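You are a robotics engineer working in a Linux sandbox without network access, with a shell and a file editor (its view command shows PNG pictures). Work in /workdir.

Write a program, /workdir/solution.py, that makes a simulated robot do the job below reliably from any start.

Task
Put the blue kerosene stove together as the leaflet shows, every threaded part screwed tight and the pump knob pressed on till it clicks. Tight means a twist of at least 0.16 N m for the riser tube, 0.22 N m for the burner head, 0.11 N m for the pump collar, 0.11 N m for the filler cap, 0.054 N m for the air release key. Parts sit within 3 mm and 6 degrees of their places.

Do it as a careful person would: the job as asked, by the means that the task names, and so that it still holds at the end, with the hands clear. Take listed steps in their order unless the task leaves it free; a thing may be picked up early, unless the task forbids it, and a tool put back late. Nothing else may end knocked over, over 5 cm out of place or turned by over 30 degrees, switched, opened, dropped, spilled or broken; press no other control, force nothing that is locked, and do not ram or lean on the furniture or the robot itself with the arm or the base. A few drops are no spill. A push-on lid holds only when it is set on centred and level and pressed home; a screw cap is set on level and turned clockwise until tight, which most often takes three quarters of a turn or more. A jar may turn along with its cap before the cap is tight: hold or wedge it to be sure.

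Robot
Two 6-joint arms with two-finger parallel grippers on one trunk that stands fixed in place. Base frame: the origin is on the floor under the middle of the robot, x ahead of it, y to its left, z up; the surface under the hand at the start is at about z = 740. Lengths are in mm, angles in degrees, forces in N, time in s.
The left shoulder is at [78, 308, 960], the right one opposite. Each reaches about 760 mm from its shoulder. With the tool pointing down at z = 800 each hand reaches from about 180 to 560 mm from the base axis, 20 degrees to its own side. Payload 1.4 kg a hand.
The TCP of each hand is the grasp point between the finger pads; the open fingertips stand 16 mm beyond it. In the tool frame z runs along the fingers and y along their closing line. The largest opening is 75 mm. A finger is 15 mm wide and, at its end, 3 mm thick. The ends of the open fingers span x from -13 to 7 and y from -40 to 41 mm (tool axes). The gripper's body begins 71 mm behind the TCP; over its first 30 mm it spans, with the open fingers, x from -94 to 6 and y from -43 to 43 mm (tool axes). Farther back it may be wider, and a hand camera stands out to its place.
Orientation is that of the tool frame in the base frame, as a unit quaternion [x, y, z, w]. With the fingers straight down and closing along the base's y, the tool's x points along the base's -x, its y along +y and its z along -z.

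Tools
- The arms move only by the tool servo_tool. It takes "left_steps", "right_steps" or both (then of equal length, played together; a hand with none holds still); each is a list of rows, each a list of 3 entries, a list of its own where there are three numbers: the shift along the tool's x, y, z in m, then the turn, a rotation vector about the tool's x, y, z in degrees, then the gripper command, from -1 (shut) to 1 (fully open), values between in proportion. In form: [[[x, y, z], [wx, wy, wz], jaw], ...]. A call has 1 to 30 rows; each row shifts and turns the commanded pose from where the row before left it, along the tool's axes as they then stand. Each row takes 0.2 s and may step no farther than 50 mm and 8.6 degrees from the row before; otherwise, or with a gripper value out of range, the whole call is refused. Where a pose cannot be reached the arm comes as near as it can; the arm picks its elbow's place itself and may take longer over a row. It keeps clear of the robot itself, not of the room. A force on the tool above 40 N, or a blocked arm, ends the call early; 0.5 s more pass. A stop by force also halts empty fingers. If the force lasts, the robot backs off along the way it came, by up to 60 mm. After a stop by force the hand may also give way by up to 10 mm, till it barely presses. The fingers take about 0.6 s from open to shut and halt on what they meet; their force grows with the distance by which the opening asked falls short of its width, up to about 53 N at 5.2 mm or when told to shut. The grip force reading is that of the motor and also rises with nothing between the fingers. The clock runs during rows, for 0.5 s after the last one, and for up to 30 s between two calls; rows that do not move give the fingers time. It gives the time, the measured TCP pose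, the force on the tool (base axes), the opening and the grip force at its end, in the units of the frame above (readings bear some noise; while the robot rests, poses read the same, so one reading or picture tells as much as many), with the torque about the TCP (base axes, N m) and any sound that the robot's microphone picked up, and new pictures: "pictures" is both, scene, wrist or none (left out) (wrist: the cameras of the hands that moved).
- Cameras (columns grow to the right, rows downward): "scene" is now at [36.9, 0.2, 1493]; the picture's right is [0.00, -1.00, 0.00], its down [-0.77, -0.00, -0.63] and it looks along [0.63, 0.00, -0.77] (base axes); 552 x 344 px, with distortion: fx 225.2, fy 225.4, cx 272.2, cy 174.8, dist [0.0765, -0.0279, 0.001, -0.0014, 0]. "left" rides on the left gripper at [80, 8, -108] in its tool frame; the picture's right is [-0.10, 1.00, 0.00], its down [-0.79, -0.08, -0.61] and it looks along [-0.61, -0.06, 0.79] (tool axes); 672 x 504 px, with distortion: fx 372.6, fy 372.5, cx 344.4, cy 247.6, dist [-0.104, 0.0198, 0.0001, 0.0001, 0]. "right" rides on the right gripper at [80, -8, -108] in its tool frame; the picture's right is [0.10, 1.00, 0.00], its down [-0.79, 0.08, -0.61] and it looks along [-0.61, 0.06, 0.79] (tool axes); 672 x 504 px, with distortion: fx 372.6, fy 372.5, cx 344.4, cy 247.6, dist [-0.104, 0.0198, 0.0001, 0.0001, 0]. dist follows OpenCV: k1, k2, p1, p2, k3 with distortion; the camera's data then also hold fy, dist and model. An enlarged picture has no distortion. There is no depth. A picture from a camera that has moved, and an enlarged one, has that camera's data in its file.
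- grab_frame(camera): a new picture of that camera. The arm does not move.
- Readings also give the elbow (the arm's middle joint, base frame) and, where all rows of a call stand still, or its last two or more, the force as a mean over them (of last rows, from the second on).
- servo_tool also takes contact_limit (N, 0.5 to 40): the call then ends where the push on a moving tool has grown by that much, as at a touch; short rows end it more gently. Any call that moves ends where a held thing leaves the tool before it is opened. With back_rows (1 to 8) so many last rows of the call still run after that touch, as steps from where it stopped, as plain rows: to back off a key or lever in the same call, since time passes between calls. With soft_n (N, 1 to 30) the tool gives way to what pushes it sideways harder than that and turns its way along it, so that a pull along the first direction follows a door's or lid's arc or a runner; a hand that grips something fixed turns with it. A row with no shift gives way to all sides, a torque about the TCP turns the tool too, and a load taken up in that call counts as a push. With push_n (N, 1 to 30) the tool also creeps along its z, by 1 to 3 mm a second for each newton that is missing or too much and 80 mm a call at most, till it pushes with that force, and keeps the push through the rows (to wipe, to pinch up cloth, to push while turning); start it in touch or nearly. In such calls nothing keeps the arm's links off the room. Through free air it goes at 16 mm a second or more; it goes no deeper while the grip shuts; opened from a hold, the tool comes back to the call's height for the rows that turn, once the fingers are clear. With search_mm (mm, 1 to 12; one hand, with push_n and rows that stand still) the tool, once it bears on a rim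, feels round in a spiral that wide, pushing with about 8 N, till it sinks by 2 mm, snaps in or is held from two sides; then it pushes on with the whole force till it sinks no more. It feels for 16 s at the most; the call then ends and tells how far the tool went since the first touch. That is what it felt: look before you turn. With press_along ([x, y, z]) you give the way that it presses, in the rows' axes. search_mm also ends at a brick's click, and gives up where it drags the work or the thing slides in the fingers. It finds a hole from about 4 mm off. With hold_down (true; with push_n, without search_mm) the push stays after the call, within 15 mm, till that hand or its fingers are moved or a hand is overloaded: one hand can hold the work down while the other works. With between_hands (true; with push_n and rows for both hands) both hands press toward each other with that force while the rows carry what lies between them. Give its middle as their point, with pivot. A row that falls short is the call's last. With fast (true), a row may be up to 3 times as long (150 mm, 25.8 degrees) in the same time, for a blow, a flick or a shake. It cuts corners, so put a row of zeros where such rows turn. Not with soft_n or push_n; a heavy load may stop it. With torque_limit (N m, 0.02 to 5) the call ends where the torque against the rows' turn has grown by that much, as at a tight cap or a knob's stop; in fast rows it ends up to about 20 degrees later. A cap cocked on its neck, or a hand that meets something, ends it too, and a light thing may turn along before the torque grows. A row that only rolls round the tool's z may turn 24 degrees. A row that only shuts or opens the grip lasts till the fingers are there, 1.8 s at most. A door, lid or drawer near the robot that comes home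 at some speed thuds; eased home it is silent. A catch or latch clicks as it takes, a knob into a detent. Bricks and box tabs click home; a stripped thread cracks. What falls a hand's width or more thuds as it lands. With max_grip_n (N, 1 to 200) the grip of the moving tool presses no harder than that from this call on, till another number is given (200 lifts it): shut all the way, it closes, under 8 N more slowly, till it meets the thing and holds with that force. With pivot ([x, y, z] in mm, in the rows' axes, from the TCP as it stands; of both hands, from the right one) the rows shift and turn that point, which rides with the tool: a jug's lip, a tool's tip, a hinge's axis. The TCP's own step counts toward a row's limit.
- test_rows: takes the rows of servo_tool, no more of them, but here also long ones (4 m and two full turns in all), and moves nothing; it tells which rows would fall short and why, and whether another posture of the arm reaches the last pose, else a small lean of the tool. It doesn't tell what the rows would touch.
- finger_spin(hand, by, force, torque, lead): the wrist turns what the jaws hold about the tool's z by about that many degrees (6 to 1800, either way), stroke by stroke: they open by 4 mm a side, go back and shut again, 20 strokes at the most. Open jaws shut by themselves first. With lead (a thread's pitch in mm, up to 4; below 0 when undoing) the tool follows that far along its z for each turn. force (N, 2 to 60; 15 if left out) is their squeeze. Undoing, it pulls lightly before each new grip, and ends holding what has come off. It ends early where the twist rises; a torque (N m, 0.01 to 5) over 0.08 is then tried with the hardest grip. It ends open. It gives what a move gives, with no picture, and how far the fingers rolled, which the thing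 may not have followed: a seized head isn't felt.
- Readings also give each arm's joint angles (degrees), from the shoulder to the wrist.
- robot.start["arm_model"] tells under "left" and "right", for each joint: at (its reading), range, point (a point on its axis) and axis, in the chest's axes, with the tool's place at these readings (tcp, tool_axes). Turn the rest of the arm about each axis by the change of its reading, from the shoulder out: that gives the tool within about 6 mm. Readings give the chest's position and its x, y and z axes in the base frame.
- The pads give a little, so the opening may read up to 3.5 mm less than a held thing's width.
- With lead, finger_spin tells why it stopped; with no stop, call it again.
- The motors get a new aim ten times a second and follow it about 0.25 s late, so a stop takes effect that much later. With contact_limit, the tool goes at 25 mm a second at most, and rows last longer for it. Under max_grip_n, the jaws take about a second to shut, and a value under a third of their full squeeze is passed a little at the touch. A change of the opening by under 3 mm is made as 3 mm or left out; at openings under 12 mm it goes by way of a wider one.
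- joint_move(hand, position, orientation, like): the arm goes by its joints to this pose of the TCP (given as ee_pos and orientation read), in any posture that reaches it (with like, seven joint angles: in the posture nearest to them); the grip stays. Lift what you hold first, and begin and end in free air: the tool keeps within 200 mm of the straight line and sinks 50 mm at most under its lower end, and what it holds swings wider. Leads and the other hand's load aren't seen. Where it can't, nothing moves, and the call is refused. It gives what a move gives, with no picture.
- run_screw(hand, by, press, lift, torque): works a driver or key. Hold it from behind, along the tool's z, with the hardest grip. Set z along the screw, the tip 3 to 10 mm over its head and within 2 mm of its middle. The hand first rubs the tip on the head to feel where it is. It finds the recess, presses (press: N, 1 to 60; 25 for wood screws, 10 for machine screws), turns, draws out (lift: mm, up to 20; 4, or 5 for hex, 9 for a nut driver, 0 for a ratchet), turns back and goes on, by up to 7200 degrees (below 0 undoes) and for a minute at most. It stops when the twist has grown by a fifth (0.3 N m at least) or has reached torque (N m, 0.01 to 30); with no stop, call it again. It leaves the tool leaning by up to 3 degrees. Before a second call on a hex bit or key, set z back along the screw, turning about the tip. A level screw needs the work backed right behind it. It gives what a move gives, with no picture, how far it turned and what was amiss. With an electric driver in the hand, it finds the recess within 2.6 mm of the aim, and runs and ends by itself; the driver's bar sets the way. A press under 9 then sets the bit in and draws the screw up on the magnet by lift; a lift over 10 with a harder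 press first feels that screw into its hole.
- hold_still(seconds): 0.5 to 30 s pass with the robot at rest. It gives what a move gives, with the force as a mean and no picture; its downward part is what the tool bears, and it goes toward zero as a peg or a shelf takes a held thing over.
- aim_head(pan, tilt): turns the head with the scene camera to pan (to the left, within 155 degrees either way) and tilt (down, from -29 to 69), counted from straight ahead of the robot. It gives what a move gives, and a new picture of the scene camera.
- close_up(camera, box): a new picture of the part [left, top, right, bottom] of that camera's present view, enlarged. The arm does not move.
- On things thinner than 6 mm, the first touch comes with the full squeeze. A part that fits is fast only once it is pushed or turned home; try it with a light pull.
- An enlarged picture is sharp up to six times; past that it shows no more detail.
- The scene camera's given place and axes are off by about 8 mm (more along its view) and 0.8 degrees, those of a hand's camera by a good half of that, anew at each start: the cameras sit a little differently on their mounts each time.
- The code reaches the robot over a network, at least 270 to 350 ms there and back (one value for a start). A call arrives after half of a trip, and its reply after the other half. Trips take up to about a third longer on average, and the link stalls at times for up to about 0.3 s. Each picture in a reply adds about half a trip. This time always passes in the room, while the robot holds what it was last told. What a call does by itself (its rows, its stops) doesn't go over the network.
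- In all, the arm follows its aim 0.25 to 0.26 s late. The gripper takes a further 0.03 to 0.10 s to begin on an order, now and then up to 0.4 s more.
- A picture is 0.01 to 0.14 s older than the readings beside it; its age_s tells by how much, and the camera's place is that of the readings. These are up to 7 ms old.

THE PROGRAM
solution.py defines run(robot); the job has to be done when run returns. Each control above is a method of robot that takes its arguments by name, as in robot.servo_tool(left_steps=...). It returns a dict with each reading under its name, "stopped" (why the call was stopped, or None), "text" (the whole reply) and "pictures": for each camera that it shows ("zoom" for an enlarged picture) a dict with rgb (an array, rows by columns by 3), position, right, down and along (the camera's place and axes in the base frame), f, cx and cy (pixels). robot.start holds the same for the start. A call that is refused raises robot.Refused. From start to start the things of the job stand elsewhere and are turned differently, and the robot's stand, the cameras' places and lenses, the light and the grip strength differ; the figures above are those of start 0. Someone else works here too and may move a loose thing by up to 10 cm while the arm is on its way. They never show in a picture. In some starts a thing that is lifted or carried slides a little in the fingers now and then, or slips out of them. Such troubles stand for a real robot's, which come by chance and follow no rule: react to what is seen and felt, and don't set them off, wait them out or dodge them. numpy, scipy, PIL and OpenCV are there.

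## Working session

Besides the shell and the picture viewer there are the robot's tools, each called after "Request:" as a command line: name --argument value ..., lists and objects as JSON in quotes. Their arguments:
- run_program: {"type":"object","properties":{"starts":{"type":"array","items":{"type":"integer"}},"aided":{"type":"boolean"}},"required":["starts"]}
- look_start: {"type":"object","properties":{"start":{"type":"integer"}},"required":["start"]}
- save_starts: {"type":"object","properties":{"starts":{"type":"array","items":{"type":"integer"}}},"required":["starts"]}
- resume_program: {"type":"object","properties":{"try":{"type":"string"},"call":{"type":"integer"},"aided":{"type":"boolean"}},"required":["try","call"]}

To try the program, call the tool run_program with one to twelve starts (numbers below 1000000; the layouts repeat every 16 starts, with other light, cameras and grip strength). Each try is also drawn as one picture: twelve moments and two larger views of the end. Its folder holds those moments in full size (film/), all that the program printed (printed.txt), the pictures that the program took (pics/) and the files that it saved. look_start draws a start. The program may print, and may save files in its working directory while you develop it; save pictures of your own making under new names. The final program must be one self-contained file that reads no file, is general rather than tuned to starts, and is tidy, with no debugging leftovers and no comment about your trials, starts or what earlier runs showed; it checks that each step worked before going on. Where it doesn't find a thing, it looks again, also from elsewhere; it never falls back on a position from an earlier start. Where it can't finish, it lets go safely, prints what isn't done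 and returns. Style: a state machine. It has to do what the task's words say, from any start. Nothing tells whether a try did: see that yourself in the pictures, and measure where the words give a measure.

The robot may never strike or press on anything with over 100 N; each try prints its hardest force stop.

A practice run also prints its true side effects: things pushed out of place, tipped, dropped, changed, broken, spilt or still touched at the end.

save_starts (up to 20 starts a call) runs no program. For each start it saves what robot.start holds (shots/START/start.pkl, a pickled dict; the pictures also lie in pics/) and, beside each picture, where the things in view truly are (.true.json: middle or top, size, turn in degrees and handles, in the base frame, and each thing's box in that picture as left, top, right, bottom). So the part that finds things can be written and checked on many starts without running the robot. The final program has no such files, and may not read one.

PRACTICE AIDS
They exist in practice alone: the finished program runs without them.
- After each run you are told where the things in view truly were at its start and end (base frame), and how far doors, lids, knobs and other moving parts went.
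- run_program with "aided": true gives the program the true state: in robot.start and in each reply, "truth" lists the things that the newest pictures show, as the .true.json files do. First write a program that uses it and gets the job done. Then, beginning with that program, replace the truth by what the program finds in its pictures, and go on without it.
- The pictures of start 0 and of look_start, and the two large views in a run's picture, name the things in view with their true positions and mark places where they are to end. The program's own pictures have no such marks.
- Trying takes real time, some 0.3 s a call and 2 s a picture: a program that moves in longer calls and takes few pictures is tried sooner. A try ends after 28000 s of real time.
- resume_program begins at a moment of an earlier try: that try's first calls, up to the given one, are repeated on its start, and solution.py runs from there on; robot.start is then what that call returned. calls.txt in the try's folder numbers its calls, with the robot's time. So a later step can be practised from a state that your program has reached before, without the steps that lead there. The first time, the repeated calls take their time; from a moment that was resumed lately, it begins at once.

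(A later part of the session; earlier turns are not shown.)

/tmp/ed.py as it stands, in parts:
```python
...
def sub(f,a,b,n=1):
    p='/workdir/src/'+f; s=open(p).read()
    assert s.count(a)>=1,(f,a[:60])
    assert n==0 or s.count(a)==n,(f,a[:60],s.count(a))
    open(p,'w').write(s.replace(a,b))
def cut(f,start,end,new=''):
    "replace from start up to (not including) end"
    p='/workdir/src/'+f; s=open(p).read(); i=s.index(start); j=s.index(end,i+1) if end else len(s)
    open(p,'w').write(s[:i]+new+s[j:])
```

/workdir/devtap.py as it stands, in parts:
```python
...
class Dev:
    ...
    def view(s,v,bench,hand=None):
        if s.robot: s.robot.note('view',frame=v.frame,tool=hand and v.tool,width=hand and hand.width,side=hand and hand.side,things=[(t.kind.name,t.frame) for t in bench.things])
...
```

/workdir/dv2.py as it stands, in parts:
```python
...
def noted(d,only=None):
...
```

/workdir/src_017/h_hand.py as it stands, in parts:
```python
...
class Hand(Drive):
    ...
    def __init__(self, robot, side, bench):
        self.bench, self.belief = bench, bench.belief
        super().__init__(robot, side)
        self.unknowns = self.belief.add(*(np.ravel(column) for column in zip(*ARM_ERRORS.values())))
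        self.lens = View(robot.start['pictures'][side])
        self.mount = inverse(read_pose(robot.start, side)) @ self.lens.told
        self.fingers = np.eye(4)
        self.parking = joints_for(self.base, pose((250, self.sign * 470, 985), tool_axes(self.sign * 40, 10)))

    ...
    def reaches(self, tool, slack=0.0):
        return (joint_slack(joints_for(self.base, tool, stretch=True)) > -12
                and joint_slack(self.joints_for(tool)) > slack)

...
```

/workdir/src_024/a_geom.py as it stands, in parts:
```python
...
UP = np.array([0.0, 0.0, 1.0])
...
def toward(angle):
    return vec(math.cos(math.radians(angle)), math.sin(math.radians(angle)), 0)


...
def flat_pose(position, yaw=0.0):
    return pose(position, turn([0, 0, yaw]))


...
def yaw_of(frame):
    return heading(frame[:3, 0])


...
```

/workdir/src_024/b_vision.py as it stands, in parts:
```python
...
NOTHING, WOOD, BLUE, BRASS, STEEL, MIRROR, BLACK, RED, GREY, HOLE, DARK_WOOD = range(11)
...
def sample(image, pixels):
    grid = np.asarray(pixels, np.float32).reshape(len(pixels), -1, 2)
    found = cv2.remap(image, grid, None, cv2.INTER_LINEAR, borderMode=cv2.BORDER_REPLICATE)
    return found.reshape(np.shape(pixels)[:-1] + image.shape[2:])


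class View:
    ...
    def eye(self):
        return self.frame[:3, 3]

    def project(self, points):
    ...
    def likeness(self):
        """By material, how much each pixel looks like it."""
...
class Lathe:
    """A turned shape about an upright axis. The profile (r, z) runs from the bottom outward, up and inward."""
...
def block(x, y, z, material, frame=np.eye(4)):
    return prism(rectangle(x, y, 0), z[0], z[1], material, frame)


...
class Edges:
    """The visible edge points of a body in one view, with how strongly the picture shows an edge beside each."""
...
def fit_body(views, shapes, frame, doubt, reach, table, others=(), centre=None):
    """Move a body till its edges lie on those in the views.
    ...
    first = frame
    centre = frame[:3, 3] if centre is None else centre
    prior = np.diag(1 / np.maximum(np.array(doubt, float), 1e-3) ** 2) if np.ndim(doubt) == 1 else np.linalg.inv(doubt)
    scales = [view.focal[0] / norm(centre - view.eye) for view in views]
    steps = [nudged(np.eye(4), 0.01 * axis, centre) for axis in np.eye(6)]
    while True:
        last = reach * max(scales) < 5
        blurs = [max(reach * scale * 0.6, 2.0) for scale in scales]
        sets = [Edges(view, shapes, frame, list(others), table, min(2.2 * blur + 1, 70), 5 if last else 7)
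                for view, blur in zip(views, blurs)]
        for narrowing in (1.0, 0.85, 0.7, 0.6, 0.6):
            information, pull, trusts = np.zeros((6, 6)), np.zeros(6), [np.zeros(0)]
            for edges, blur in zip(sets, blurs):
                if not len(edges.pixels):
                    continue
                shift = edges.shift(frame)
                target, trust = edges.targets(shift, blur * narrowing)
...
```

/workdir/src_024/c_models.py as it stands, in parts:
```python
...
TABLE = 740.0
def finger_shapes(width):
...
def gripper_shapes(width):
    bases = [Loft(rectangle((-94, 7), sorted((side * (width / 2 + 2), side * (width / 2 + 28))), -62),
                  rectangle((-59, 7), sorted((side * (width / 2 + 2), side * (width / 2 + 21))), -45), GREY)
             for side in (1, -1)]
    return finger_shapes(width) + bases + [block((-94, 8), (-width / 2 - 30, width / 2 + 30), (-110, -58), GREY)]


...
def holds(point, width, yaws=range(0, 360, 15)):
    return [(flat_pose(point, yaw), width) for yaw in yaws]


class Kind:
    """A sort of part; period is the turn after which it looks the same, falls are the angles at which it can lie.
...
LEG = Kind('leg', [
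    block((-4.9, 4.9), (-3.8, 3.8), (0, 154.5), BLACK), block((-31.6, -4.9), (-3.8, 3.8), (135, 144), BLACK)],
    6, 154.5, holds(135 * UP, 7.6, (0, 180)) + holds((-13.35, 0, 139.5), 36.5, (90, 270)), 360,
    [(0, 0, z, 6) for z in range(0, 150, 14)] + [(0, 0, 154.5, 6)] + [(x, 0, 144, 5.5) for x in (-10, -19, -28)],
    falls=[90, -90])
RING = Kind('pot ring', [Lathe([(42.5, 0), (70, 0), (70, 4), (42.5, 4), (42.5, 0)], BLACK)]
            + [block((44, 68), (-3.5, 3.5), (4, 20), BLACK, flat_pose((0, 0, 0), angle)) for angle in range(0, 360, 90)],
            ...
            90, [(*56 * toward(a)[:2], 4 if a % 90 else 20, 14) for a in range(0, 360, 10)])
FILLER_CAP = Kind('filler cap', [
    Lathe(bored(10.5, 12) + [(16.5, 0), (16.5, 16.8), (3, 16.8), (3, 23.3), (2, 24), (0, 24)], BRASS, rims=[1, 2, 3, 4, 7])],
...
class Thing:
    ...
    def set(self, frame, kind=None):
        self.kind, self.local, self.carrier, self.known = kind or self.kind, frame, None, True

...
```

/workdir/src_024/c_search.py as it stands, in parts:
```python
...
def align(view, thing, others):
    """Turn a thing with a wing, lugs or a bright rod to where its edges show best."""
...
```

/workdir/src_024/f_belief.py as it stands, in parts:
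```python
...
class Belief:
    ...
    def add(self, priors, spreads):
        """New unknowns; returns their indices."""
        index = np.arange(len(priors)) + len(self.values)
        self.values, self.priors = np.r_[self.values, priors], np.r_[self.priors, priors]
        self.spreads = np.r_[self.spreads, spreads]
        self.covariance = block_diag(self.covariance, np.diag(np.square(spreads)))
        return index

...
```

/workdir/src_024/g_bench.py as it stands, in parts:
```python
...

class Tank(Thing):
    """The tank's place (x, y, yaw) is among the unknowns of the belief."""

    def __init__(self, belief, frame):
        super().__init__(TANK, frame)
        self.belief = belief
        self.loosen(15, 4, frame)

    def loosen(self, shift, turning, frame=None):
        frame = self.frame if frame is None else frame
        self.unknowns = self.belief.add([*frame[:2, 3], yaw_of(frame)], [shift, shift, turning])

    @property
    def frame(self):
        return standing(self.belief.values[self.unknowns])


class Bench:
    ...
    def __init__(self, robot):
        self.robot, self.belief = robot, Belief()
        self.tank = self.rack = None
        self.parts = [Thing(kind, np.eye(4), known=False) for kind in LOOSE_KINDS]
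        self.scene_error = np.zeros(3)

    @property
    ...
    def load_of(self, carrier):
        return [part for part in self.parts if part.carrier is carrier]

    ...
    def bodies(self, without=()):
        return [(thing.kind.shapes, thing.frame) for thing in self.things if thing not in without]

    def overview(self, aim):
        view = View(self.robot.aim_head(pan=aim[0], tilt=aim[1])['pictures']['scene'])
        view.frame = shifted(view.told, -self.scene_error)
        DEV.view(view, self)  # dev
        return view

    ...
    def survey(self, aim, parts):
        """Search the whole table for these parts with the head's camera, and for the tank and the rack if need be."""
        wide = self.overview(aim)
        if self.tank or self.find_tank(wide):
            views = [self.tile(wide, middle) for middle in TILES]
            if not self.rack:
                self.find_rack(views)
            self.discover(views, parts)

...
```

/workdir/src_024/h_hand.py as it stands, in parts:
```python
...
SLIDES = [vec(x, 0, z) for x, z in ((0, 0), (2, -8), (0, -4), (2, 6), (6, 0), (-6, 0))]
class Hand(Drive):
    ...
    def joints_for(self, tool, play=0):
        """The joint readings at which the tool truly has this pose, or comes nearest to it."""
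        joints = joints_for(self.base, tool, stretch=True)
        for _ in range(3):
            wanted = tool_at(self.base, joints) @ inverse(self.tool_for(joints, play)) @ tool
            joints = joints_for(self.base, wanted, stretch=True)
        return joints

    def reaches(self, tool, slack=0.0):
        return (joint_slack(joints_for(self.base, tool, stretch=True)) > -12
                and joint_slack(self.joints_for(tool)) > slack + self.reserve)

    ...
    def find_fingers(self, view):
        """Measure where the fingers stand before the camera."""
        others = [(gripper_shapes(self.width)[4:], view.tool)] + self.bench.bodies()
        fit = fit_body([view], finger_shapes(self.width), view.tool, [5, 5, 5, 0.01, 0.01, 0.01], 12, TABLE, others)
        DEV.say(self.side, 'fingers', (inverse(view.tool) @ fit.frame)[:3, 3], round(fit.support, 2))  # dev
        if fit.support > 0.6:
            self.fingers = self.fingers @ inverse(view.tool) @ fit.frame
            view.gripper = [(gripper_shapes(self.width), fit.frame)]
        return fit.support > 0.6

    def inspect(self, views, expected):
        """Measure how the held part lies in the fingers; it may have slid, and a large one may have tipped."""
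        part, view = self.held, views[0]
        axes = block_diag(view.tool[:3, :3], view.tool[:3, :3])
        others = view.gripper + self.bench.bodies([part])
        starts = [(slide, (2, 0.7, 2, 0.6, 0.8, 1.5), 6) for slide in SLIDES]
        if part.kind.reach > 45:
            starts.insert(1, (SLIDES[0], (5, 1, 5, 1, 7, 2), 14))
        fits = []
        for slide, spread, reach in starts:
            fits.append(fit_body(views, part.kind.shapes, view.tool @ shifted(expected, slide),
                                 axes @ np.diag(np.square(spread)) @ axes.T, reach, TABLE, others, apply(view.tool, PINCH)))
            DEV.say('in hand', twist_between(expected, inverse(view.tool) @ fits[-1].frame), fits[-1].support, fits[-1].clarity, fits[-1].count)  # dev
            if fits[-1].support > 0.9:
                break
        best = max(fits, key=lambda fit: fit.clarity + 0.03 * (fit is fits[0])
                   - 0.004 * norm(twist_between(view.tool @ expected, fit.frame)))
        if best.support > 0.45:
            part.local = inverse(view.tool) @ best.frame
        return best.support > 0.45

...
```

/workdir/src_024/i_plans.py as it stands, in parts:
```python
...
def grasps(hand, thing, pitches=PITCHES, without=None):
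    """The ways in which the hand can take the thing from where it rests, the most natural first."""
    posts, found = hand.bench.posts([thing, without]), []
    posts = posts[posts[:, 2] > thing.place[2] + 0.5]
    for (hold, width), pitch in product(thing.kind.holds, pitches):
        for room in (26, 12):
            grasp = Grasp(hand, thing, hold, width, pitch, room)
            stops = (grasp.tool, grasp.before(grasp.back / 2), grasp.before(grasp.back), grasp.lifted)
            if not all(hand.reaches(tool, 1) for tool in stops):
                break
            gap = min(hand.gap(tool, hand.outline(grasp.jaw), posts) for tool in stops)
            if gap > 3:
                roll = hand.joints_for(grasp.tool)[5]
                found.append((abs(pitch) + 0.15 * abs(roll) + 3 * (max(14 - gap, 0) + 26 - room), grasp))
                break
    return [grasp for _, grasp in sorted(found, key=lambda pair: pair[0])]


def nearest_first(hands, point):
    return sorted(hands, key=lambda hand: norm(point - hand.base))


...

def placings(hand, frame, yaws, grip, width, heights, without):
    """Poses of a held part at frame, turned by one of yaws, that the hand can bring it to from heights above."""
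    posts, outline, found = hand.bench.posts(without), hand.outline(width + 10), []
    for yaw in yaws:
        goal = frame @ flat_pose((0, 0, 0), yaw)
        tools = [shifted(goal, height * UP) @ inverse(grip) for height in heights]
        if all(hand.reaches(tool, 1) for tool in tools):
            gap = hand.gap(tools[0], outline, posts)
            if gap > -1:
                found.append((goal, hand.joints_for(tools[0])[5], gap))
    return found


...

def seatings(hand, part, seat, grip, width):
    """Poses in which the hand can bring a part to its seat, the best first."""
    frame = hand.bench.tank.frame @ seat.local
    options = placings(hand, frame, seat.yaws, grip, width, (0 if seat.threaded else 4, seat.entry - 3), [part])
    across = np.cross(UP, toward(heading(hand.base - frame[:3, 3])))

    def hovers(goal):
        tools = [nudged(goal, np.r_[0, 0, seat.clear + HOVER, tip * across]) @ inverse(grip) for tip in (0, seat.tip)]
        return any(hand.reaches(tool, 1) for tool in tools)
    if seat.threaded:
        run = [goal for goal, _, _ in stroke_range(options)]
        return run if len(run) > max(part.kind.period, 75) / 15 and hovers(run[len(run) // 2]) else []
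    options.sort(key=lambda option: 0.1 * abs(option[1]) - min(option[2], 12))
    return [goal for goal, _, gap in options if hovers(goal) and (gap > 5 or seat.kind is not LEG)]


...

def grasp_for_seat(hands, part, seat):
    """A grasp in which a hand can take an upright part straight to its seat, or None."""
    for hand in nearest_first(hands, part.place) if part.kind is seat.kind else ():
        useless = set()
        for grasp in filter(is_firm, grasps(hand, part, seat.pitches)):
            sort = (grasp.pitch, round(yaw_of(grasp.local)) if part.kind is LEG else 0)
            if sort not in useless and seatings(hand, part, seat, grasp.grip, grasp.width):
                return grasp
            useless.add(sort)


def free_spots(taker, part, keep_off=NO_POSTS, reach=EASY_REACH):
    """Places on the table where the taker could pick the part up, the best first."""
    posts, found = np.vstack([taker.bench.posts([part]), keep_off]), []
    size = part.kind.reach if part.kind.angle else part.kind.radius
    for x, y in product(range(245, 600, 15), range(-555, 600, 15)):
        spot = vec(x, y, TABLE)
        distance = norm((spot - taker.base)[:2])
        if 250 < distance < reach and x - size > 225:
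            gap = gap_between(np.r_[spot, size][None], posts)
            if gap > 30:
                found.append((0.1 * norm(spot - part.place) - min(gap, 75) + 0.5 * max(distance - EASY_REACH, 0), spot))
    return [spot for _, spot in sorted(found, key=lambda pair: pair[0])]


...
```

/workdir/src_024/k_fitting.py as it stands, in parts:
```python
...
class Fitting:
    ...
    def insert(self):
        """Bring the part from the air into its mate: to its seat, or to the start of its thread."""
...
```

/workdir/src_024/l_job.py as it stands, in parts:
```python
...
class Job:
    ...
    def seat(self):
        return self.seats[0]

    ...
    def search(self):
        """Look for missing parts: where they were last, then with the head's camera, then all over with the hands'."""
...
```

```bash
cd /workdir; grep -n "fit_body(\|\.gripper\|reserve" src/*.py | grep -v "^src/b_vision.py.*def" | cut -c1-190; cat ed.py; cat tp.py; cat xp3.py; cat xp4.py
```

```text
src/b_vision.py:43:        self.gripper = []
src/c_search.py:113:    fitted = fit_body([view], kind.shapes, thing.frame, [5, 5, 2, 1, 1, 5], 6, TABLE, others).frame
src/g_bench.py:88:            fit = fit_body([view], TANK.shapes, match.frame, [10, 10, 0.1, 0.01, 0.01, 4], 18, TABLE)
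src/g_bench.py:97:        searches = [Search(view, view.gripper + self.bodies([rack, *load, *self.loose])) for view in views]
src/g_bench.py:118:        searches = [Search(view, view.gripper + self.bodies(self.loose), any(part.fallen for part in parts)) for view in views]
src/g_bench.py:141:        search, offers = Search(view, view.gripper + self.bodies(self.loose), on_tank), []
src/g_bench.py:156:            search = Search(view, view.gripper + self.bodies(self.loose), part.place[2] > TABLE + 1)
src/g_bench.py:164:        search, others = Search(view, view.gripper + self.bodies(self.loose), True), view.gripper + self.bodies([part])
src/g_bench.py:171:        fits = {match: fit_body([view], match.kind.shapes, match.frame, [3, 3, 1, 2, 2, 5], 3, TABLE, others)
src/g_bench.py:197:        others = view.gripper + self.bodies([thing, *load])
src/g_bench.py:198:        fit = fit_body(views, shapes, guess @ inverse(middle), 4 * doubt, reach, TABLE, others, guess[:3, 3])
src/g_bench.py:200:            bolder = fit_body(views, shapes, guess @ inverse(middle), 36 * doubt, 3 * reach, TABLE, others, guess[:3, 3])
src/g_bench.py:213:            matches = Search(views[0], views[0].gripper).candidates([TANK], self.tank.place, 300)
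src/h_hand.py:29:        self.fingers, self.reserve = np.eye(4), 0.0
src/h_hand.py:70:                and joint_slack(self.joints_for(tool)) > slack + self.reserve)
src/h_hand.py:212:        view.gripper = [(gripper_shapes(self.width), view.tool)]
src/h_hand.py:219:        fit = fit_body([view], finger_shapes(self.width), view.tool, [5, 5, 5, 0.01, 0.01, 0.01], 12, TABLE, others)
src/h_hand.py:223:            view.gripper = [(gripper_shapes(self.width), fit.frame)]
src/h_hand.py:230:        others = view.gripper + self.bench.bodies([part])
src/h_hand.py:236:            fits.append(fit_body(views, part.kind.shapes, view.tool @ shifted(expected, slide),
src/i_plans.py:253:    for hand.reserve, penalty in ((4, 100), (0, 200)):
src/j_skills.py:24:            align(view, part, view.gripper + bench.bodies([part]))
src/k_fitting.py:366:    others = wide.gripper + [(shapes, drift @ frame) for shapes, frame in bench.bodies([part])]
src/k_fitting.py:372:        fits.append(fit_body([wide, near], kind.shapes, guess, [1, 1, 3, lean, lean, 12], 6, TABLE, others))
import re,sys
def sub(f,a,b,n=1):
    p='/workdir/src/'+f; s=open(p).read()
    assert s.count(a)>=1,(f,a[:60])
    assert n==0 or s.count(a)==n,(f,a[:60],s.count(a))
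    open(p,'w').write(s.replace(a,b))
def cut(f,start,end,new=''):
    "replace from start up to (not including) end"
    p='/workdir/src/'+f; s=open(p).read(); i=s.index(start); j=s.index(end,i+1) if end else len(s)
    open(p,'w').write(s[:i]+new+s[j:])
import sys; sys.path[:0]=['/workdir','/workdir/src']
from l_job import *
import pickle,json,glob,time
KINDS={k.name:k for k in list(globals().values()) if isinstance(k,Kind) and not k.angle}
class R: pass
def world(n):
    r=R(); r.start=pickle.load(open(f'/workdir/shots/{n}/start.pkl','rb'))
    tr={}
    for f in glob.glob(f'/workdir/shots/{n}/pics/*.true.json'):
        for t in json.load(open(f))['things']: tr[t['name']]=t
    b=Bench(r); L=Hand(r,'left',b); Rr=Hand(r,'right',b)
    t=tr['stove tank']; b.tank=Tank(b.belief,standing([*(vec(*t['centre'])-68.3*toward(t['yaw']))[:2],t['yaw']]))
    t=tr['stove leg rack']; b.rack=Thing(RACK,flat_pose(vec(*t['centre'][:2],740)-12.4*toward(t['yaw']+90),t['yaw']))
    for p in b.parts:
        if p.kind.name in tr: t=tr[p.kind.name]; p.set(flat_pose((*t['centre'][:2],740),t['yaw']))
    b.parts+=[Thing(LEG,l,b.rack) for l in RACK_LEGS]+[Thing(PLUNGER,RACK_PLUNGER,b.rack)]
    return b,L,Rr
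if __name__=='__main__':
  for n in range(16):
    b,L,Rr=world(n); t=time.time(); D={p:drawback(p,L,SEATS[5]) for p in WORK_PLACES}; t1=time.time()-t; p=haul_plan(b,L,Rr,D)
    if not p: print(n,'NONE',b.tank.place,b.rack.place); continue
    h,way=p; e=h.at(1)
    print(n,len(b.parts),b.tank.place[:2],e[:2,3],round(yaw_of(e)),h.bow,round(h.gap_to(b.rack)),[p.kind.name[-6:] for p in way],[(round(yaw_of(g@pose(rotation=TOOL_DOWN))),round(180-lean_of(g))) for g in h.grips.values()],round(t1,1),round(time.time()-t,1),list(D.values()))
import traceback, devlog, os
GROUPS=[SEATS[:5],SEATS[5:9],SEATS[9:11],SEATS[11:]]
def verdict(f,v):
    t=DEV.truth(f.name,f.seat.local[:2,3])
    ok=t!='-' and norm(t[1]-f.seat.local[:2,3])<2.5 and t[2]<f.seat.local[2,3]+f.seat.entry-1.2
    DEV.say(' VERDICT',f.name,bool(v),'truly',bool(ok))
def run(robot):
    devlog.Log.limit=2600 if 'mock' not in os.getcwd() else 4000; robot=DEV.begin(robot); job=Job(robot)
    DEV.hooks.update(verdict=verdict)
    for _ in range(4):
        try:
            try: job.run()
            except Exception: DEV.say(traceback.format_exc())
            job.finish()
        except devlog.Cut: DEV.say('CUT'); break
        except Exception: DEV.say(traceback.format_exc())
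        if not job.seats or job.stage not in (job.fetch,job.check): break
        bad=next(g for g in GROUPS if job.seat in g); DEV.say('SKIP',job.seat.kind.name)
        job.seats=[s for s in job.seats if s not in bad]; job.setbacks=0; job.stage=job.fetch
import traceback, devlog, os
PLAN={402:'B',407:'B',409:'B',413:'B', 403:'FP',405:'FP',412:'FP', 400:'Ll',410:'lL', 415:'T',431:'T',406:'T', 4:'BFP',15:'T',0:'Ll'}
SUB=dict(B=SEATS[:5],L=SEATS[5:9],F=SEATS[9:11],P=SEATS[11:],l=SEATS[11:12],T=[])
done=set()
def trials(f):
    if id(f.seat) in done or 'l' in PLAN[DEV.start]: return
    done.add(id(f.seat)); k=f.seat.kind; sg=1 if DEV.start%4<2 else -1; t=f.seat.tip; base=f.tip
    L={RISER:[(tp,a,b) for a,b in ((0,0),(0,1.8),(0,-1.8),(-2*sg,0)) for tp in (10,6,14)],
       CUP:[(10,0,0),(6,0,0),(14,0,1.8*sg),(10,0,-1.8*sg)], HEAD:[(10,0,0),(6,0,0),(14,0,0),(6,0,1.8*sg),(10,0,-1.8*sg),(14,0,1.8*sg)],
       INNER_CAP:[(6,0,2*sg),(10,0,-2*sg)],OUTER_CAP:[(4,0,2*sg),(7,0,-2*sg)],
       FILLER_CAP:[(5,0,1.8*sg),(8,0,-1.8*sg),(5,-2*sg,0)],KEY:[(7,0,0),(11,0,0),(7,0,1.5*sg),(11,0,-1.5*sg),(7,-2*sg,0)],
       PLUNGER:[(8,0,2*sg),(8,0,-2*sg)],COLLAR:[(6,0,1.5*sg),(6,0,0),(9,0,-1.5*sg)],KNOB:[(10,0,0),(6,0,0),(10,0,1.5*sg),(6,0,-1.5*sg)]}.get(k,[])
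    h=f.seat.clear-COLLAR_DEPTH if k is COLLAR else f.seat.entry; f.press_home=lambda:True
    try:
        for n,(tp,a,b) in enumerate(L):
            if n and n%3==0:
                f.hand.go(f.rising(f.seat.clear+12),step=6); f.hand.go(f.hover_pose(f.seat.clear,base),step=10); f.measure()
            tp=tp*base/t if t else 0
            if not f.hand.reaches(f.tool(h,tip=tp),0): continue
            DEV.say('TRIAL',k.name,tp,a,b); f.try_entry(h,a*f.way+b*np.cross(UP,f.way),tp)
    finally: del f.press_home
    if L: f.hand.go(f.rising(f.seat.clear+12),step=6); f.hand.go(f.hover_pose(f.seat.clear,base),step=10); f.measure(); DEV.say('REAL')
def verdict(f,v): DEV.say(' VERDICT',f.name,bool(v),DEV.truth(f.name,f.seat.local[:2,3]),f.seat.local[:3,3])
DROPS={400:[(LEG,0,0),(LEG,0,0),(LEG,25,14),None,(LEG,60,90),None,None,None,(PLUNGER,0,0),(PLUNGER,0,0)],410:[(PLUNGER,0,0),(PLUNGER,30,70),None,(LEG,0,0),(LEG,8,5),None,(LEG,0,0),None,(LEG,40,40)],0:[(LEG,0,0),(LEG,60,90)]}
def taken(grasp):
    L=DROPS.get(DEV.start); hand=grasp.hand
    if not L or grasp.thing.kind not in LONG_KINDS or grasp.carrier is not hand.bench.rack: return
    d=L.pop(0)
    if d and d[0] is grasp.thing.kind:
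        DEV.say('DROP',d[0].name,d[1:])
        if d[1]: hand.go(shifted(hand.frame,d[1]*UP+d[2]*unit((hand.bench.tank.place-hand.frame[:3,3])*(1,1,0))),step=12)
        hand.send(hand.rows([hand.order]*4,grasp.width+8)); hand.send(hand.rows([hand.order]*2,0)); hand.look(); DEV.say('DROPPED',DEV.truth(d[0].name))
        raise Trouble('dropped')
def steps(job,state,until):
    for _ in range(40):
        if state is None or state==until: return
        DEV.say('STATE',state.__name__)
        try: state=state()
        except (Trouble,job.robot.Refused) as t:
            DEV.say('SETBACK',repr(t)[:150]); job.setbacks+=1; state=job.recover if job.setbacks<6 else None
def topple(job,part,flip):
    hand=nearest_first(job.hands,part.place)[0]
    g=next(iter(grasps(hand,part,(-36,))+grasps(hand,part,(-20,))+grasps(hand,part,(0,))),None)
    if not g: return
    if not job.pick(g): return topple(job,part,flip)
    for spot in free_spots(hand,part)[:90:3]:
        if norm((spot-hand.base)[:2])<340 or abs(spot[1])>470 or spot[0]<330: continue
        for pitch in ((64,58) if flip else (g.pitch+70,45)):
            tool=pose(spot+35*UP,tool_axes(heading(spot-hand.base),pitch,0))
            tool=next((t for t in (tool,shifted(tool,15*UP),shifted(tool,30*UP)) if hand.reaches(t,1) and hand.gap(t,hand.outline(75),hand.bench.posts([part]))>8),None)
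            if tool is not None:
                hand.travel(tool); DEV.say('TOPPLE',part.kind.name,round(lean_of(part.frame)),part.place); part.lose(); hand.let_go(75); withdraw(hand); return
    set_aside(g)
def turn_over(job):
    steps(job,job.survey,job.lay_out if DEV.start%16==15 else job.clear_way); job.hauls=1
    order=[RISER,OUTER_CAP,COLLAR,HEAD,KEY,KNOB,INNER_CAP,CUP,FILLER_CAP]; n=DEV.start%3*3; order=order[n:]+order[:n]
    todo=[(k,None) for k in ((OUTER_CAP,KNOB) if DEV.start%16==15 else ())]+[(k,(i+DEV.start)%2 or k is CUP) for i,k in enumerate(order)]+[(k,(i+DEV.start+1)%2) for i,k in enumerate(order)]
    for k,flip in todo:
        part=next(p for p in job.bench.parts if p.kind.upright is k); job.moves.clear(); state=dict(flip=flip)
        def right():
            if not part.known: return job.search
            if job.moves[part]<5 and (part.kind.angle or not is_handy(nearest_first(job.hands,part.place)[0],part)):
                if job.relay(part,nearest_first(job.hands,part.place)[0]) or job.draw_in(part): return job.resume
            if state['flip'] is not None and not part.kind.angle:
                f,state['flip']=state['flip'],None; topple(job,part,f); job.moves.clear(); return job.resume
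            DEV.say('RESULT',k.name,part.kind.angle,DEV.truth(k.name))
        DEV.say('=====',k.name,flip); job.begin(right); steps(job,right,None)
        for p in job.bench.missing: job.bench.parts.remove(p) if p is part else None
def run(robot):
    global MOST_SETBACKS
    devlog.Log.limit=1300 if 'mock' not in os.getcwd() else 2400; robot=DEV.begin(robot); job=Job(robot)
    DEV.hooks.update(trials=trials,verdict=verdict,taken=taken)
    MOST_SETBACKS=6; groups=[SUB[g] for g in PLAN[DEV.start]]
    job.seats=[s for g in groups for s in g]
    for _ in range(4):
        try:
            try: job.run() if job.seats else turn_over(job)
            except Exception: DEV.say(traceback.format_exc())
            job.finish()
        except devlog.Cut: DEV.say('CUT'); break
        except Exception: DEV.say(traceback.format_exc())
        if not job.seats or job.stage not in (job.fetch,job.check): break
        bad=[job.seat] if job.seat.kind is LEG else next(g for g in groups if job.seat in g); DEV.say('SKIP',job.seat.kind.name)
        for p in job.bench.load_of(None):
            if p.fallen or not p.known or p.kind.angle: job.bench.parts.remove(p)
        job.seats=[s for s in job.seats if s not in bad and (s.kind is not RING or job.seat.kind is not LEG)]; job.setbacks=0; job.stage=job.fetch
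```

```bash
cd /workdir; cat src/c_search.py; cat /tmp/t5.py 2>/dev/null | head -30
```

```text
from c_models import *


# ---------------------------------------------------------------------------
# Searching a picture for loose parts
# ---------------------------------------------------------------------------

FLOORS = TABLE + vec(0, 9.4, 104)
GOOD_MATCH = 0.6


class Match(Thing):
    """A place where a picture may show a kind of part."""

    def __init__(self, kind, frame, quality):
        super().__init__(kind, frame)
        self.quality = quality


def ranked(matches):
    return sorted(matches, key=lambda match: -match.quality)


def pixel_grid(middle, count, step):
    line = np.arange(-count, count + 1) * step
    return np.stack(np.meshgrid(line + middle[0], line + middle[1]), -1)


class Search:
    """Looks for the shapes of parts among the colours of a view, leaving out what the bodies in hidden cover.

    A part that has fallen may also lie on the tank.
    """

    def __init__(self, view, hidden, on_tank=False):
        self.view, self.hidden, self.grounds = view, hidden, (WOOD, BLUE) if on_tank else (WOOD,)
        pixels = np.stack(np.meshgrid(np.arange(2, view.width, 4), np.arange(2, view.height, 4)), -1)
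        material = cast(hidden, view.eye, view.rays(pixels), TABLE)[1].reshape(pixels.shape[:2])
        clear = cv2.erode(np.isin(material, self.grounds).astype(np.float32), np.ones((3, 3)))
        self.clear = cv2.resize(clear, (view.width, view.height))
        self.clear[[0, -1]] = self.clear[:, [0, -1]] = 0

    def spots(self, kind):
        """Places on the ground where a patch of the kind's colour shows, and how wide each patch is."""
        view = self.view
        mask = (view.likeness[kind.material] * self.clear > 0.5).astype(np.uint8)
        _, _, boxes, middles = cv2.connectedComponentsWithStats(cv2.morphologyEx(mask, cv2.MORPH_CLOSE, np.ones((3, 3))))
        for box, pixel in zip(boxes[1:], middles[1:]):
            floor = TABLE
            if BLUE in self.grounds and box[4] > 20:
                ray = view.rays(pixel)
                behind = view.eye[2] + cast(self.hidden, view.eye, ray, TABLE)[0][0] * ray[0, 2]
                floor = FLOORS[np.argmin(abs(FLOORS - behind))]
            point = view.on_level(pixel, floor + kind.middle[2])[0]
            scale = norm(point - view.eye) / view.focal[0]
            if box[4] * scale ** 2 > 0.3 * kind.radius ** 2 and max(box[2:4]) * scale < 6 * kind.reach + 120:
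                yield point - UP * kind.middle[2], max(box[2:4]) * scale

    def shows(self, thing):
        """Whether the thing would be in plain sight where it is thought to be."""
        middle, radius = thing.middle, thing.kind.radius
        points = middle + [0.7 * radius * toward(angle) for angle in range(0, 360, 45)]
        steep = unit(self.view.eye - middle)[2] > 0.55 and (middle - self.view.eye) @ self.view.frame[:3, 2] > 40
        return steep and sample(self.clear, self.view.project(points)).mean() > 0.8

    def match(self, kind, frame, span):
        """The best match of the kind within span of frame."""
        view, middle = self.view, apply(frame, kind.middle)
        centre, scale = view.project(middle), view.focal[0] / ((middle - view.eye) @ view.frame[:3, 2])
        step = kind.reach * scale / 22
        inner, outer = pixel_grid(centre, 28, step), pixel_grid(centre, 29 + int(span * scale / step), step)
        drawn = cast([(kind.shapes, frame)], view.eye, view.rays(inner), TABLE - 0.5)[1].reshape(inner.shape[:2])
        body = (drawn > WOOD).astype(np.float32)
        margin = 3 if step > 0.8 else 5
        ring = cv2.dilate(body, np.ones((margin + 4,) * 2)) - cv2.dilate(body, np.ones((margin,) * 2))
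        clear = sample(self.clear, outer)

        def total(mask, material=None):
            image = clear if material is None else sample(view.likeness[material], outer) * clear
            return cv2.matchTemplate(image, mask.astype(np.float32), cv2.TM_CCORR)
        shown = {material: total(drawn == material) for material in set(np.unique(drawn)) & set(view.likeness) - {WOOD}}
        weights = {material: (np.maximum(area, 0) + 1) ** -0.5 for material, area in shown.items()}
        filled = sum(total(drawn == material, material) * weights[material] for material in shown)
        filled = filled / (sum(shown[material] * weights[material] for material in shown) + 0.1)
        around, ground = total(ring) + 1, sum(total(ring, material) for material in self.grounds)
        spilt = (0.6 * total(ring, kind.material) + 0.4 * (around - ground)) / around
        share = total(body) / (body.sum() + 1)
        quality = (filled - spilt) * (0.85 + 0.15 * share) * (share > 0.45)
        best = np.array(np.unravel_index(quality.argmax(), quality.shape))
        found = view.on_level(centre + (best[::-1] - (len(quality) - 1) / 2) * step, middle[2])[0]
        return Match(kind, shifted(frame, found - middle), quality.max())

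    def closest(self, kind, place, span, yaw=None):
        """The best match about a place, near that yaw or at any."""
        step = 5 if kind.reach > 5 * kind.radius else 15
        yaws = np.arange(0, max(kind.period, 1), step) if yaw is None else [yaw]
        best = ranked(self.match(kind, flat_pose(place, yaw) @ pose(-kind.middle * (1, 1, 0)), span) for yaw in yaws)[0]
        for spread in (0.4 * step, 0.2 * step) if kind.period else (0,):
            trials = [best.frame @ flat_pose((0, 0, 0), yaw) for yaw in {-spread, 0, spread}]
            best = ranked(self.match(kind, trial, 0.2 * kind.reach) for trial in trials)[0]
        return best

    def candidates(self, kinds, near=None, within=150.0):
        """Matches of these kinds, the best first."""
        return ranked(self.closest(kind, place, max(width / 2 - kind.radius, 0) + 0.5 * kind.reach)
                      for kind in kinds for place, width in self.spots(kind)
                      if (near is None or norm((place - near)[:2]) < within + width / 2) and 150 < place[0] < 950)


def align(view, thing, others):
    """Turn a thing with a wing, lugs or a bright rod to where its edges show best."""
    kind = thing.kind
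    fitted = fit_body([view], kind.shapes, thing.frame, [5, 5, 2, 1, 1, 5], 6, TABLE, others).frame

    def clarity(frame):
        edges = Edges(view, kind.shapes, frame, others, TABLE, 3, 3)
        return edges.targets(np.zeros(len(edges.pixels)), 2.0)[1].mean() if len(edges.pixels) else 0
    pivot = apply(fitted, kind.shapes[0].middle)
    best = max((nudged(fitted, np.r_[0, 0, 0, yaw * UP], pivot) for yaw in wrap(np.arange(0, kind.period, 3), kind.period)),
               key=clarity)
    DEV.say('align', kind.name, wrap(yaw_of(best) - yaw_of(thing.frame)))  # dev
    thing.set(standing([*best[:2, 3], yaw_of(best)], thing.place[2]))


def distinct(matches):
    """The best few matches, each at a place of its own."""
    kept = []
    for match in ranked(matches):
        if all(norm(match.middle - other.middle) > 18 for other in kept):
            kept.append(match)
    return kept[:3]


def share_out(offers, eye, taken=()):
    """From offers (part, matches), the best choice of at most one match per part, no two on the same patch."""
    if not offers:
        return 0.0, {}
    (part, matches), rest = offers[0], offers[1:]
    best = share_out(rest, eye, taken)
    for match in matches:
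        middle, radius = match.middle, match.kind.radius
        if match.quality > GOOD_MATCH and all(norm(np.cross(middle - other, unit(middle - eye))) > 0.6 * (radius + size)
                                              for other, size in taken):
            worth, chosen = share_out(rest, eye, (*taken, (middle, radius)))
            if worth + match.quality - 0.3 > best[0]:
                best = worth + match.quality - 0.3, {**chosen, part: match}
    return best
import sys; sys.path.insert(0,'/workdir')
from tp import *
import devtap; from devtap import fmt; devtap.DEV.say=lambda *a:None
def mk(n,place=WORK_PLACES[0]):
  b,L,R=world(n)
  job=Job.__new__(Job); job.bench=b; job.left,job.right=job.hands=[L,R]; job.fitted=[]
  b.tank=Thing(TANK,standing(place)); return job,b,L,R
if __name__=='__main__':
 for n in range(16):
  job,b,L,R=mk(n); out=[]
  for s in SEATS:
    for p in job.parts_for(s):
      if p.carrier is None and p.kind is not RING:
        t=time.time()
        if gap_between(np.r_[p.place,p.kind.radius][None],b.tank.posts)<20: continue
        if not grasp_for_seat(job.hands,p,s):
          pl=relay_plan(job.hands,p,job.fitter_of(p),NO_POSTS)
          h=nearest_first(job.hands,p.place)[0]
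          out.append(f"{p.kind.name[-6:]} r{norm((p.place-h.base)[:2]):.0f} "+(f"{pl[0].hand.side[0]}{pl[0].pitch}" if pl else 'NONE rake '+str(bool(rake_plan(h,p))))+f' {time.time()-t:.1f}s')
  print(n,' | '.join(out),flush=True)
```

```bash
cd /workdir; cp -r src src_024 2>/dev/null; python3 - <<'E'
import re,glob
for d in sorted(glob.glob('runs/024_*')):
    cur=None; out=[]; n=0; first=False
    for l in open(d+'/dev.txt'):
        if '=====' in l: cur=l.split('===== ')[1].split()[0:2]; n=0
        if cur and (cur[0]=='leg' or cur[1]=='plunger'):
            if ' measured ' in l and n==0:
                m=re.search(r'measured \[(.*?)\] (\S+) (\S+) \(T \[(.*?)\] (\S+)',l)
                if m: z=float(m[1].split()[2]); out.append(f"\n   {cur[0]} w{m[3]} dz{z-(float(m[5])-(9.4 if cur[0]=='leg' else 60)):.1f}:")
            if ' try ' in l: n+=1
            if n and n<=2:
                if ' landed ' in l: out.append('L'+re.search(r'landed \[(.*?)\]',l)[1].split()[2])
                if ' shove ' in l: s=l.split('shove ')[1].split(); out.append(f'({s[1]},{s[3]})')
                if 'VERDICT' in l: out.append(''.join(x[0] for x in l.split()[-3:]).replace('t','/'))
    print(d[-3:],' '.join(out))
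E
```

```text
496 
   leg w36.4 dz0.1: L31.9 (2.0,-.05) (2.9,-.04) (6.9,-.04) (7.4,-.01) T/F 
   leg w36.4 dz1.5: L30.9 (4.4,-.86) (5.2,-.99) (6.4,-1.3) (7.0,-1.3) T/F 
   leg w7.7 dz0.7: L33.3 (1.1,-.11) (3.3,-.53) (8.0,-.72) (8.6,-.84) T/F 
   pump w4.9 dz2.5: L61.1 (.23,-.23) (.17,-.20) (.34,-.24) (.82,-.41) T/T
497 
   pump w4.7 dz3.5: L62.2 (-.03,-.12) (-.11,-.13) (.15,-.08) (6.1,-8.3) T/F
498 
   leg w36.4 dz-1.2: L31.0 (1.3,-.36) (5.0,-.54) (7.3,-.55) (7.8,-.56) T/F 
   leg w36.5 dz1.6: L30.1 (.75,-.16) (3.5,-.72) (4.1,-.93) (4.7,-1.0) T/F 
   leg w7.6 dz-0.8: L31.5 (.61,-.24) (1.0,-.23) (5.0,-1.3) (6.0,-1.4) T/F L37.0 (.30,-.03) (.92,-.17) (2.0,-.63) (3.3,-.63) F/F
499 
   leg w7.7 dz4.7: L33.4 (.19,-.18) (.92,-.26) (1.8,-.40) (3.7,-.71) T/F 
   leg w36.6 dz1.3: L29.7 (1.3,-.82) (2.2,-1.0) (3.5,-1.1) (4.7,-1.5) T/F 
   leg w7.7 dz1.7: L34.1 (-.74,.06) (-.37,-.04) (1.4,-.51) (2.6,-.58) F/F L34.0 (.01,.09) (.27,-.11) (1.8,-.16) (3.3,-.54) F/F 
   pump w4.8 dz2.9: L62.4 (.25,-.37) (.29,-.31) (.42,-.42) (.46,-.47) F/F L61.5 (.15,.00) (.25,-.02) (.37,-.08) (.72,-.28) F/F
500 
   leg w36.5 dz-1.4: L29.7 (2.2,-.28) (2.9,-.34) (3.5,-.37) (11.4,-1.3) T/F 
   leg w36.5 dz2.1: L29.0 (3.3,-1.3) (4.4,-1.3) (5.3,-1.5) (6.0,-1.7) T/F 
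   leg w7.8 dz2.5: L33.7 (-.08,-.01) (1.6,-.34) (5.6,-.65) (10.9,-1.7) T/F 
   pump w4.6 dz2.0: L59.9 (-.01,.21) (.05,.20) (1.5,-.62) (2.8,-.72) T/T
501 
   leg w7.5 dz6.5: L35.5 (1.1,-.31) (2.6,-.62) (3.0,-.75) (3.9,-.94) F/F L35.3 (.91,-.31) (1.8,-.62) (2.8,-.61) (3.9,-.78) F/F
502 
   leg w36.4 dz0.5: L31.5 (1.2,-.05) (2.0,-.11) (7.6,-.54) (8.8,-.63) T/F 
   leg w36.4 dz2.8: L30.5 (-.07,-.26) (1.1,-.42) (1.8,-.52) (5.0,-1.4) T/F 
   leg w7.7 dz2.4: L34.1 (.32,-.24) (1.7,-.41) (3.0,-.48) (9.5,-1.8) T/F L36.2 (.45,-.00) (1.7,-.05) (2.3,-.08) (2.9,-.18) F/F
503 
   leg w36.5 dz-1.0: L31.4 (1.1,-.04) (2.0,-.20) (2.8,-.35) (7.9,-.66) T/F 
   leg w36.5 dz2.4: L31.1 (1.1,-.02) (4.4,-.86) (5.5,-1.3) (6.3,-1.5) T/F 
   leg w7.6 dz2.1: L33.0 (.02,-.01) (.31,.04) (6.2,-.99) (7.0,-1.1) T/F L35.0 (.48,-.03) (1.4,-.07) (9.0,-1.5) (9.4,-1.4) T/F 
   pump w4.9 dz2.8: L61.0 (.11,-.08) (.29,-.11) (.29,-.06) (.91,-.08) T/F
504 
   leg w36.4 dz-0.8: L31.2 (2.4,-.38) (4.6,-.40) (7.6,-.58) (9.1,-.86) T/F 
   leg w36.4 dz1.4: L30.7 (3.9,-.80) (4.8,-1.1) (5.8,-1.3) (6.7,-1.5) T/F 
   leg w7.7 dz0.4: L33.3 (.75,-.07) (1.7,-.06) (7.6,-1.1) (8.1,-1.1) T/F L34.4 (.64,-.02) (2.0,-.08) (8.1,-1.4) (8.4,-1.5) T/F 
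   pump w4.9 dz2.7: L60.5 (.19,.06) (.55,.16) (1.6,-.10) (1.9,-.36) F/F L59.9 (.13,-.11) (.34,-.17) (.55,-.15) (.85,-.26) T/T
505 
   leg w36.2 dz-0.6: L31.6 (1.7,-.03) (2.8,-.02) (4.6,-.10) (5.1,-.17) F/F L31.6 (1.3,.26) (2.6,-.11) (7.6,-.71) (8.3,-.73) T/F 
   leg w36.4 dz1.7: L31.0 (.84,.16) (7.3,-1.4) (8.3,-1.5) (8.6,-1.6) T/F 
   leg w7.7 dz2.4: L33.6 (.20,-.07) (.47,.04) (6.7,-1.5) (7.2,-1.6) T/F L35.1 (1.1,-.04) (2.0,-.24) (3.0,-.38) (8.9,-1.9) T/F 
   pump w4.8 dz2.3: L61.0 (.16,.01) (.22,-.01) (.71,-.21) (5.7,-7.5) T/T
506 
   leg w36.5 dz-0.8: L31.6 (.90,-.08) (2.4,-.13) (8.1,-.95) (8.9,-1.1) T/F 
   leg w36.5 dz2.8: L32.2 (.43,-.00) (5.0,-2.0) (6.2,-2.3) (7.5,-3.3) T/F 
   leg w7.8 dz1.9: L33.9 (.48,-.05) (2.0,-.24) (4.2,-.24) (8.6,-1.6) T/F 
   pump w4.8 dz2.3: L61.8 (.15,-.02) (.22,-.11) (.21,-.39) (.48,-.47) T/T
507 
   leg w7.5 dz2.8: L32.4 (.70,-.35) (1.2,-.33) (1.4,-.19) (2.2,-.39) F/F L32.4 (.45,-.13) (1.00,-.27) (1.8,-.43) (3.7,-.67) F/F 
   leg w36.3 dz1.2: L28.7 (-.10,-.14) (.71,-.38) (1.5,-.53) (2.7,-.62) F/F L29.1 (.52,-.21) (.71,-.45) (2.2,-.81) (2.9,-.99) F/F 
   leg w7.8 dz1.3: L32.7 (.26,.13) (1.2,.08) (2.3,-.15) (6.2,-.96) T/F 
   pump w4.8 dz2.1: L61.7 (.20,.08) (.56,-.04) (.73,-.11) (1.0,-.21) T/T
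```

```bash
cd /workdir; cat > /tmp/e1.py <<'E'
import sys; sys.path.insert(0,'/workdir')
from ed import *
# ring model
cut('c_models.py',"RING = Kind('pot ring'","FILLER_CAP = Kind",'''RING = Kind('pot ring', [Lathe([(43.1, 0), (70, 0), (70, 3.5), (43.1, 3.5), (43.1, 0)], BLACK)]
            + [block((45.4, 68), (-3.5, 3.5), (3.5, 19.6), BLACK, flat_pose((0, 0, 0), a)) for a in range(0, 360, 90)],
            70, 20, [hold for a in range(0, 360, 90) for hold in holds(56.7 * toward(a) + 14 * UP, 24, (a - 90, a + 90))],
            90, [(*56 * toward(a)[:2], 4 if a % 90 else 20, 14) for a in range(0, 360, 10)])
''')
# gripper is always an occluder
sub('b_vision.py',"Edges(view, shapes, frame, list(others), table,","Edges(view, shapes, frame, [*view.gripper, *others], table,")
sub('c_search.py',"Edges(view, kind.shapes, frame, others, TABLE, 3, 3)","Edges(view, kind.shapes, frame, view.gripper + others, TABLE, 3, 3)")
sub('g_bench.py',"True), view.gripper + self.bodies([part])","True), self.bodies([part])")
sub('g_bench.py',"others = view.gripper + self.bodies([thing, *load])","others = self.bodies([thing, *load])")
sub('j_skills.py',"align(view, part, view.gripper + bench.bodies([part]))","align(view, part, bench.bodies([part]))")
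cut('h_hand.py',"        others = [(gripper_shapes(self.width)[4:]","        DEV.say(self.side, 'fingers'",'''        view.gripper = [(gripper_shapes(self.width)[4:], view.tool)]
        fit = fit_body([view], finger_shapes(self.width), view.tool, [5, 5, 5, 0.01, 0.01, 0.01], 12, TABLE, self.bench.bodies())
''')
sub('h_hand.py',"            view.gripper = [(gripper_shapes(self.width), fit.frame)]\n","")
sub('h_hand.py',"others = view.gripper + self.bench.bodies([part])","others = self.bench.bodies([part])")
sub('h_hand.py',"""        if part.kind.reach > 45:
            starts.insert(1, (SLIDES[0], (5, 1, 5, 1, 7, 2), 14))
""","""        starts.insert(1, (SLIDES[0], (5, 1, 5, 1, 7, 2), 14 if part.kind.reach > 45 else 7))
""")
sub('h_hand.py',"it may have slid, and a large one may have tipped","it may have slid or tipped")
# slack instead of reserve
sub('h_hand.py',"self.fingers, self.reserve = np.eye(4), 0.0","self.fingers = np.eye(4)")
sub('h_hand.py',"> slack + self.reserve)","> slack)")
sub('i_plans.py',"def placings(hand, frame, yaws, grip, width, heights, without):","def placings(hand, frame, yaws, grip, width, heights, without, slack=1):")
sub('i_plans.py',"""        if all(hand.reaches(tool, 1) for tool in tools):
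            gap = hand.gap(tools[0], outline, posts)""","""        if all(hand.reaches(tool, slack) for tool in tools):
            gap = hand.gap(tools[0], outline, posts)""")
sub('i_plans.py','''def seatings(hand, part, seat, grip, width):
    """Poses in which the hand can bring a part to its seat, the best first."""''','''def seatings(hand, part, seat, grip, width, slack=1):
    """Poses in which the hand can bring a part to its seat with slack degrees left in its joints, the best first."""''')
sub('i_plans.py',"(0 if seat.threaded else 4, seat.entry - 3), [part])","(0 if seat.threaded else 4, seat.entry - 3), [part], slack)")
sub('i_plans.py',"return any(hand.reaches(tool, 1) for tool in tools)","return any(hand.reaches(tool, slack) for tool in tools)")
sub('i_plans.py',"(gap > 5 or seat.kind is not LEG)]","(gap > 4 + min(slack, 2) or seat.kind is not LEG)]")
cut('i_plans.py',"def grasp_for_seat","def free_spots",'''def grasp_for_seat(hands, part, seat, slacks=(4, 1)):
    """A grasp in which a hand can take an upright part straight to its seat, or None."""
    for hand in nearest_first(hands, part.place) if part.kind is seat.kind else ():
        ways, useless = list(filter(is_firm, grasps(hand, part, seat.pitches))), set()
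        for slack, grasp in product(slacks, ways):
            sort = (slack, grasp.pitch, round(yaw_of(grasp.local)) if part.kind is LEG else 0)
            if sort not in useless and seatings(hand, part, seat, grasp.grip, grasp.width, slack):
                return grasp
            useless.add(sort)


''')
sub('i_plans.py',"""    for hand.reserve, penalty in ((4, 100), (0, 200)):
        cost += penalty * (not any(grasp_for_seat([hand], part, seat) for part in bench.load_of(bench.rack)))""","""    for slack, penalty in ((5, 100), (1, 200)):
        cost += penalty * (not any(grasp_for_seat([hand], part, seat, [slack]) for part in bench.load_of(bench.rack)))""")
sub('i_plans.py','''    """The ways in which the hand can take the thing from where it rests, the most natural first."""''','''    """The ways in which the hand can take the thing from where it rests, the most natural first.

    A leg shows best, and swings least, when it is held across its arm.
    """''')
sub('i_plans.py',"""                roll = hand.joints_for(grasp.tool)[5]
                found.append((abs(pitch) + 0.15 * abs(roll) + 3 * (max(14 - gap, 0) + 26 - room), grasp))""","""                cost = abs(pitch) + 0.15 * abs(hand.joints_for(grasp.tool)[5]) + 3 * (max(14 - gap, 0) + 26 - room)
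                found.append((cost + 60 * (thing.kind is LEG and width < 10), grasp))""")
# table sides
sub('g_bench.py',"        self.scene_error = np.zeros(3)\n","        self.scene_error, self.sides = np.zeros(3), None\n")
sub('g_bench.py','''        wide = self.overview(aim)
        if self.tank''','''        wide = self.overview(aim)
        self.sides = self.sides or table_sides(wide)
        if self.tank''')
sub('g_bench.py',"class Tank(Thing):",'''def table_sides(view):
    """How far the table's top reaches to the right and to the left, by its colour."""
    across = np.arange(-640, 641, 8)
    points = [[(x, y, TABLE) for x in range(380, 760, 12)] for y in across]
    bare = sample(view.likeness[WOOD], view.project(points)).mean(1) > 0.25
    return max(across[~bare & (across < -450)], default=-640), min(across[~bare & (across > 450)], default=640)


class Tank(Thing):''')
sub('i_plans.py',"""    for x, y in product(range(245, 600, 15), range(-555, 600, 15)):""","""    right, left = taker.bench.sides
    for x, y in product(range(245, 600, 15), range(-600, 600, 15)):""")
sub('i_plans.py',"if 250 < distance < reach and x - size > 225:","if 250 < distance < reach and x - size > 225 and right + 50 < y - size and y + size < left - 50:")
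E
python3 /tmp/e1.py; sed -i 's/b=Bench(r); L=/b=Bench(r); b.sides=(-540,620); L=/' tp.py
cat > /tmp/r3.py <<'E'
import sys; sys.path[:0]=['/workdir','/workdir/src']
from dv2 import *
for d in sorted(glob.glob('/workdir/runs/02[24]_*')):
    d=d.split('/')[-1]
    try: V=noted(d,only={4})
    except Exception as e: print(d,e); continue
    v=V[4]
    across=np.arange(-680,-440,16); pts=[[(x,y,TABLE) for x in range(380,760,12)] for y in across]
    print(d[-3:],int(d[-3:])%16,table_sides(v),''.join(str(min(9,int(10*a))) for a in sample(v.likeness[WOOD],v.project(pts)).mean(1)))
E
python3 /tmp/r3.py
```

```text
400 0 (np.int64(-584), 640) 000000099999999
401 1 (np.int64(-592), 640) 000000999999999
402 2 (np.int64(-600), 640) 000000999999999
403 3 (np.int64(-592), 640) 000000899999999
404 4 (-640, np.int64(640)) 001999999999999
405 5 (-640, 640) 009999999999999
407 7 (np.int64(-576), 640) 000000099999999
409 9 (np.int64(-560), 640) 000000009999999
411 11 (np.int64(-576), 640) 000000069999999
412 12 (np.int64(-592), 640) 000000899999999
413 13 (np.int64(-592), 640) 000000799999999
414 14 (np.int64(-552), 640) 000000001999999
496 0 (np.int64(-584), 640) 000000199999999
497 1 (np.int64(-576), 640) 000000069999999
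498 2 (np.int64(-576), 640) 000000099999999
499 3 (np.int64(-600), 640) 000000999999999
500 4 (np.int64(-624), 640) 000039999999999
501 5 (np.int64(-640), 640) 000899999999999
502 6 (np.int64(-528), 640) 000000000089999
503 7 (np.int64(-576), 640) 000000059999999
504 8 (np.int64(-584), 640) 000000099999999
505 9 (np.int64(-584), 640) 000000099999999
506 10 (np.int64(-592), 640) 000000899999999
507 11 (np.int64(-568), 640) 000000009999999
```

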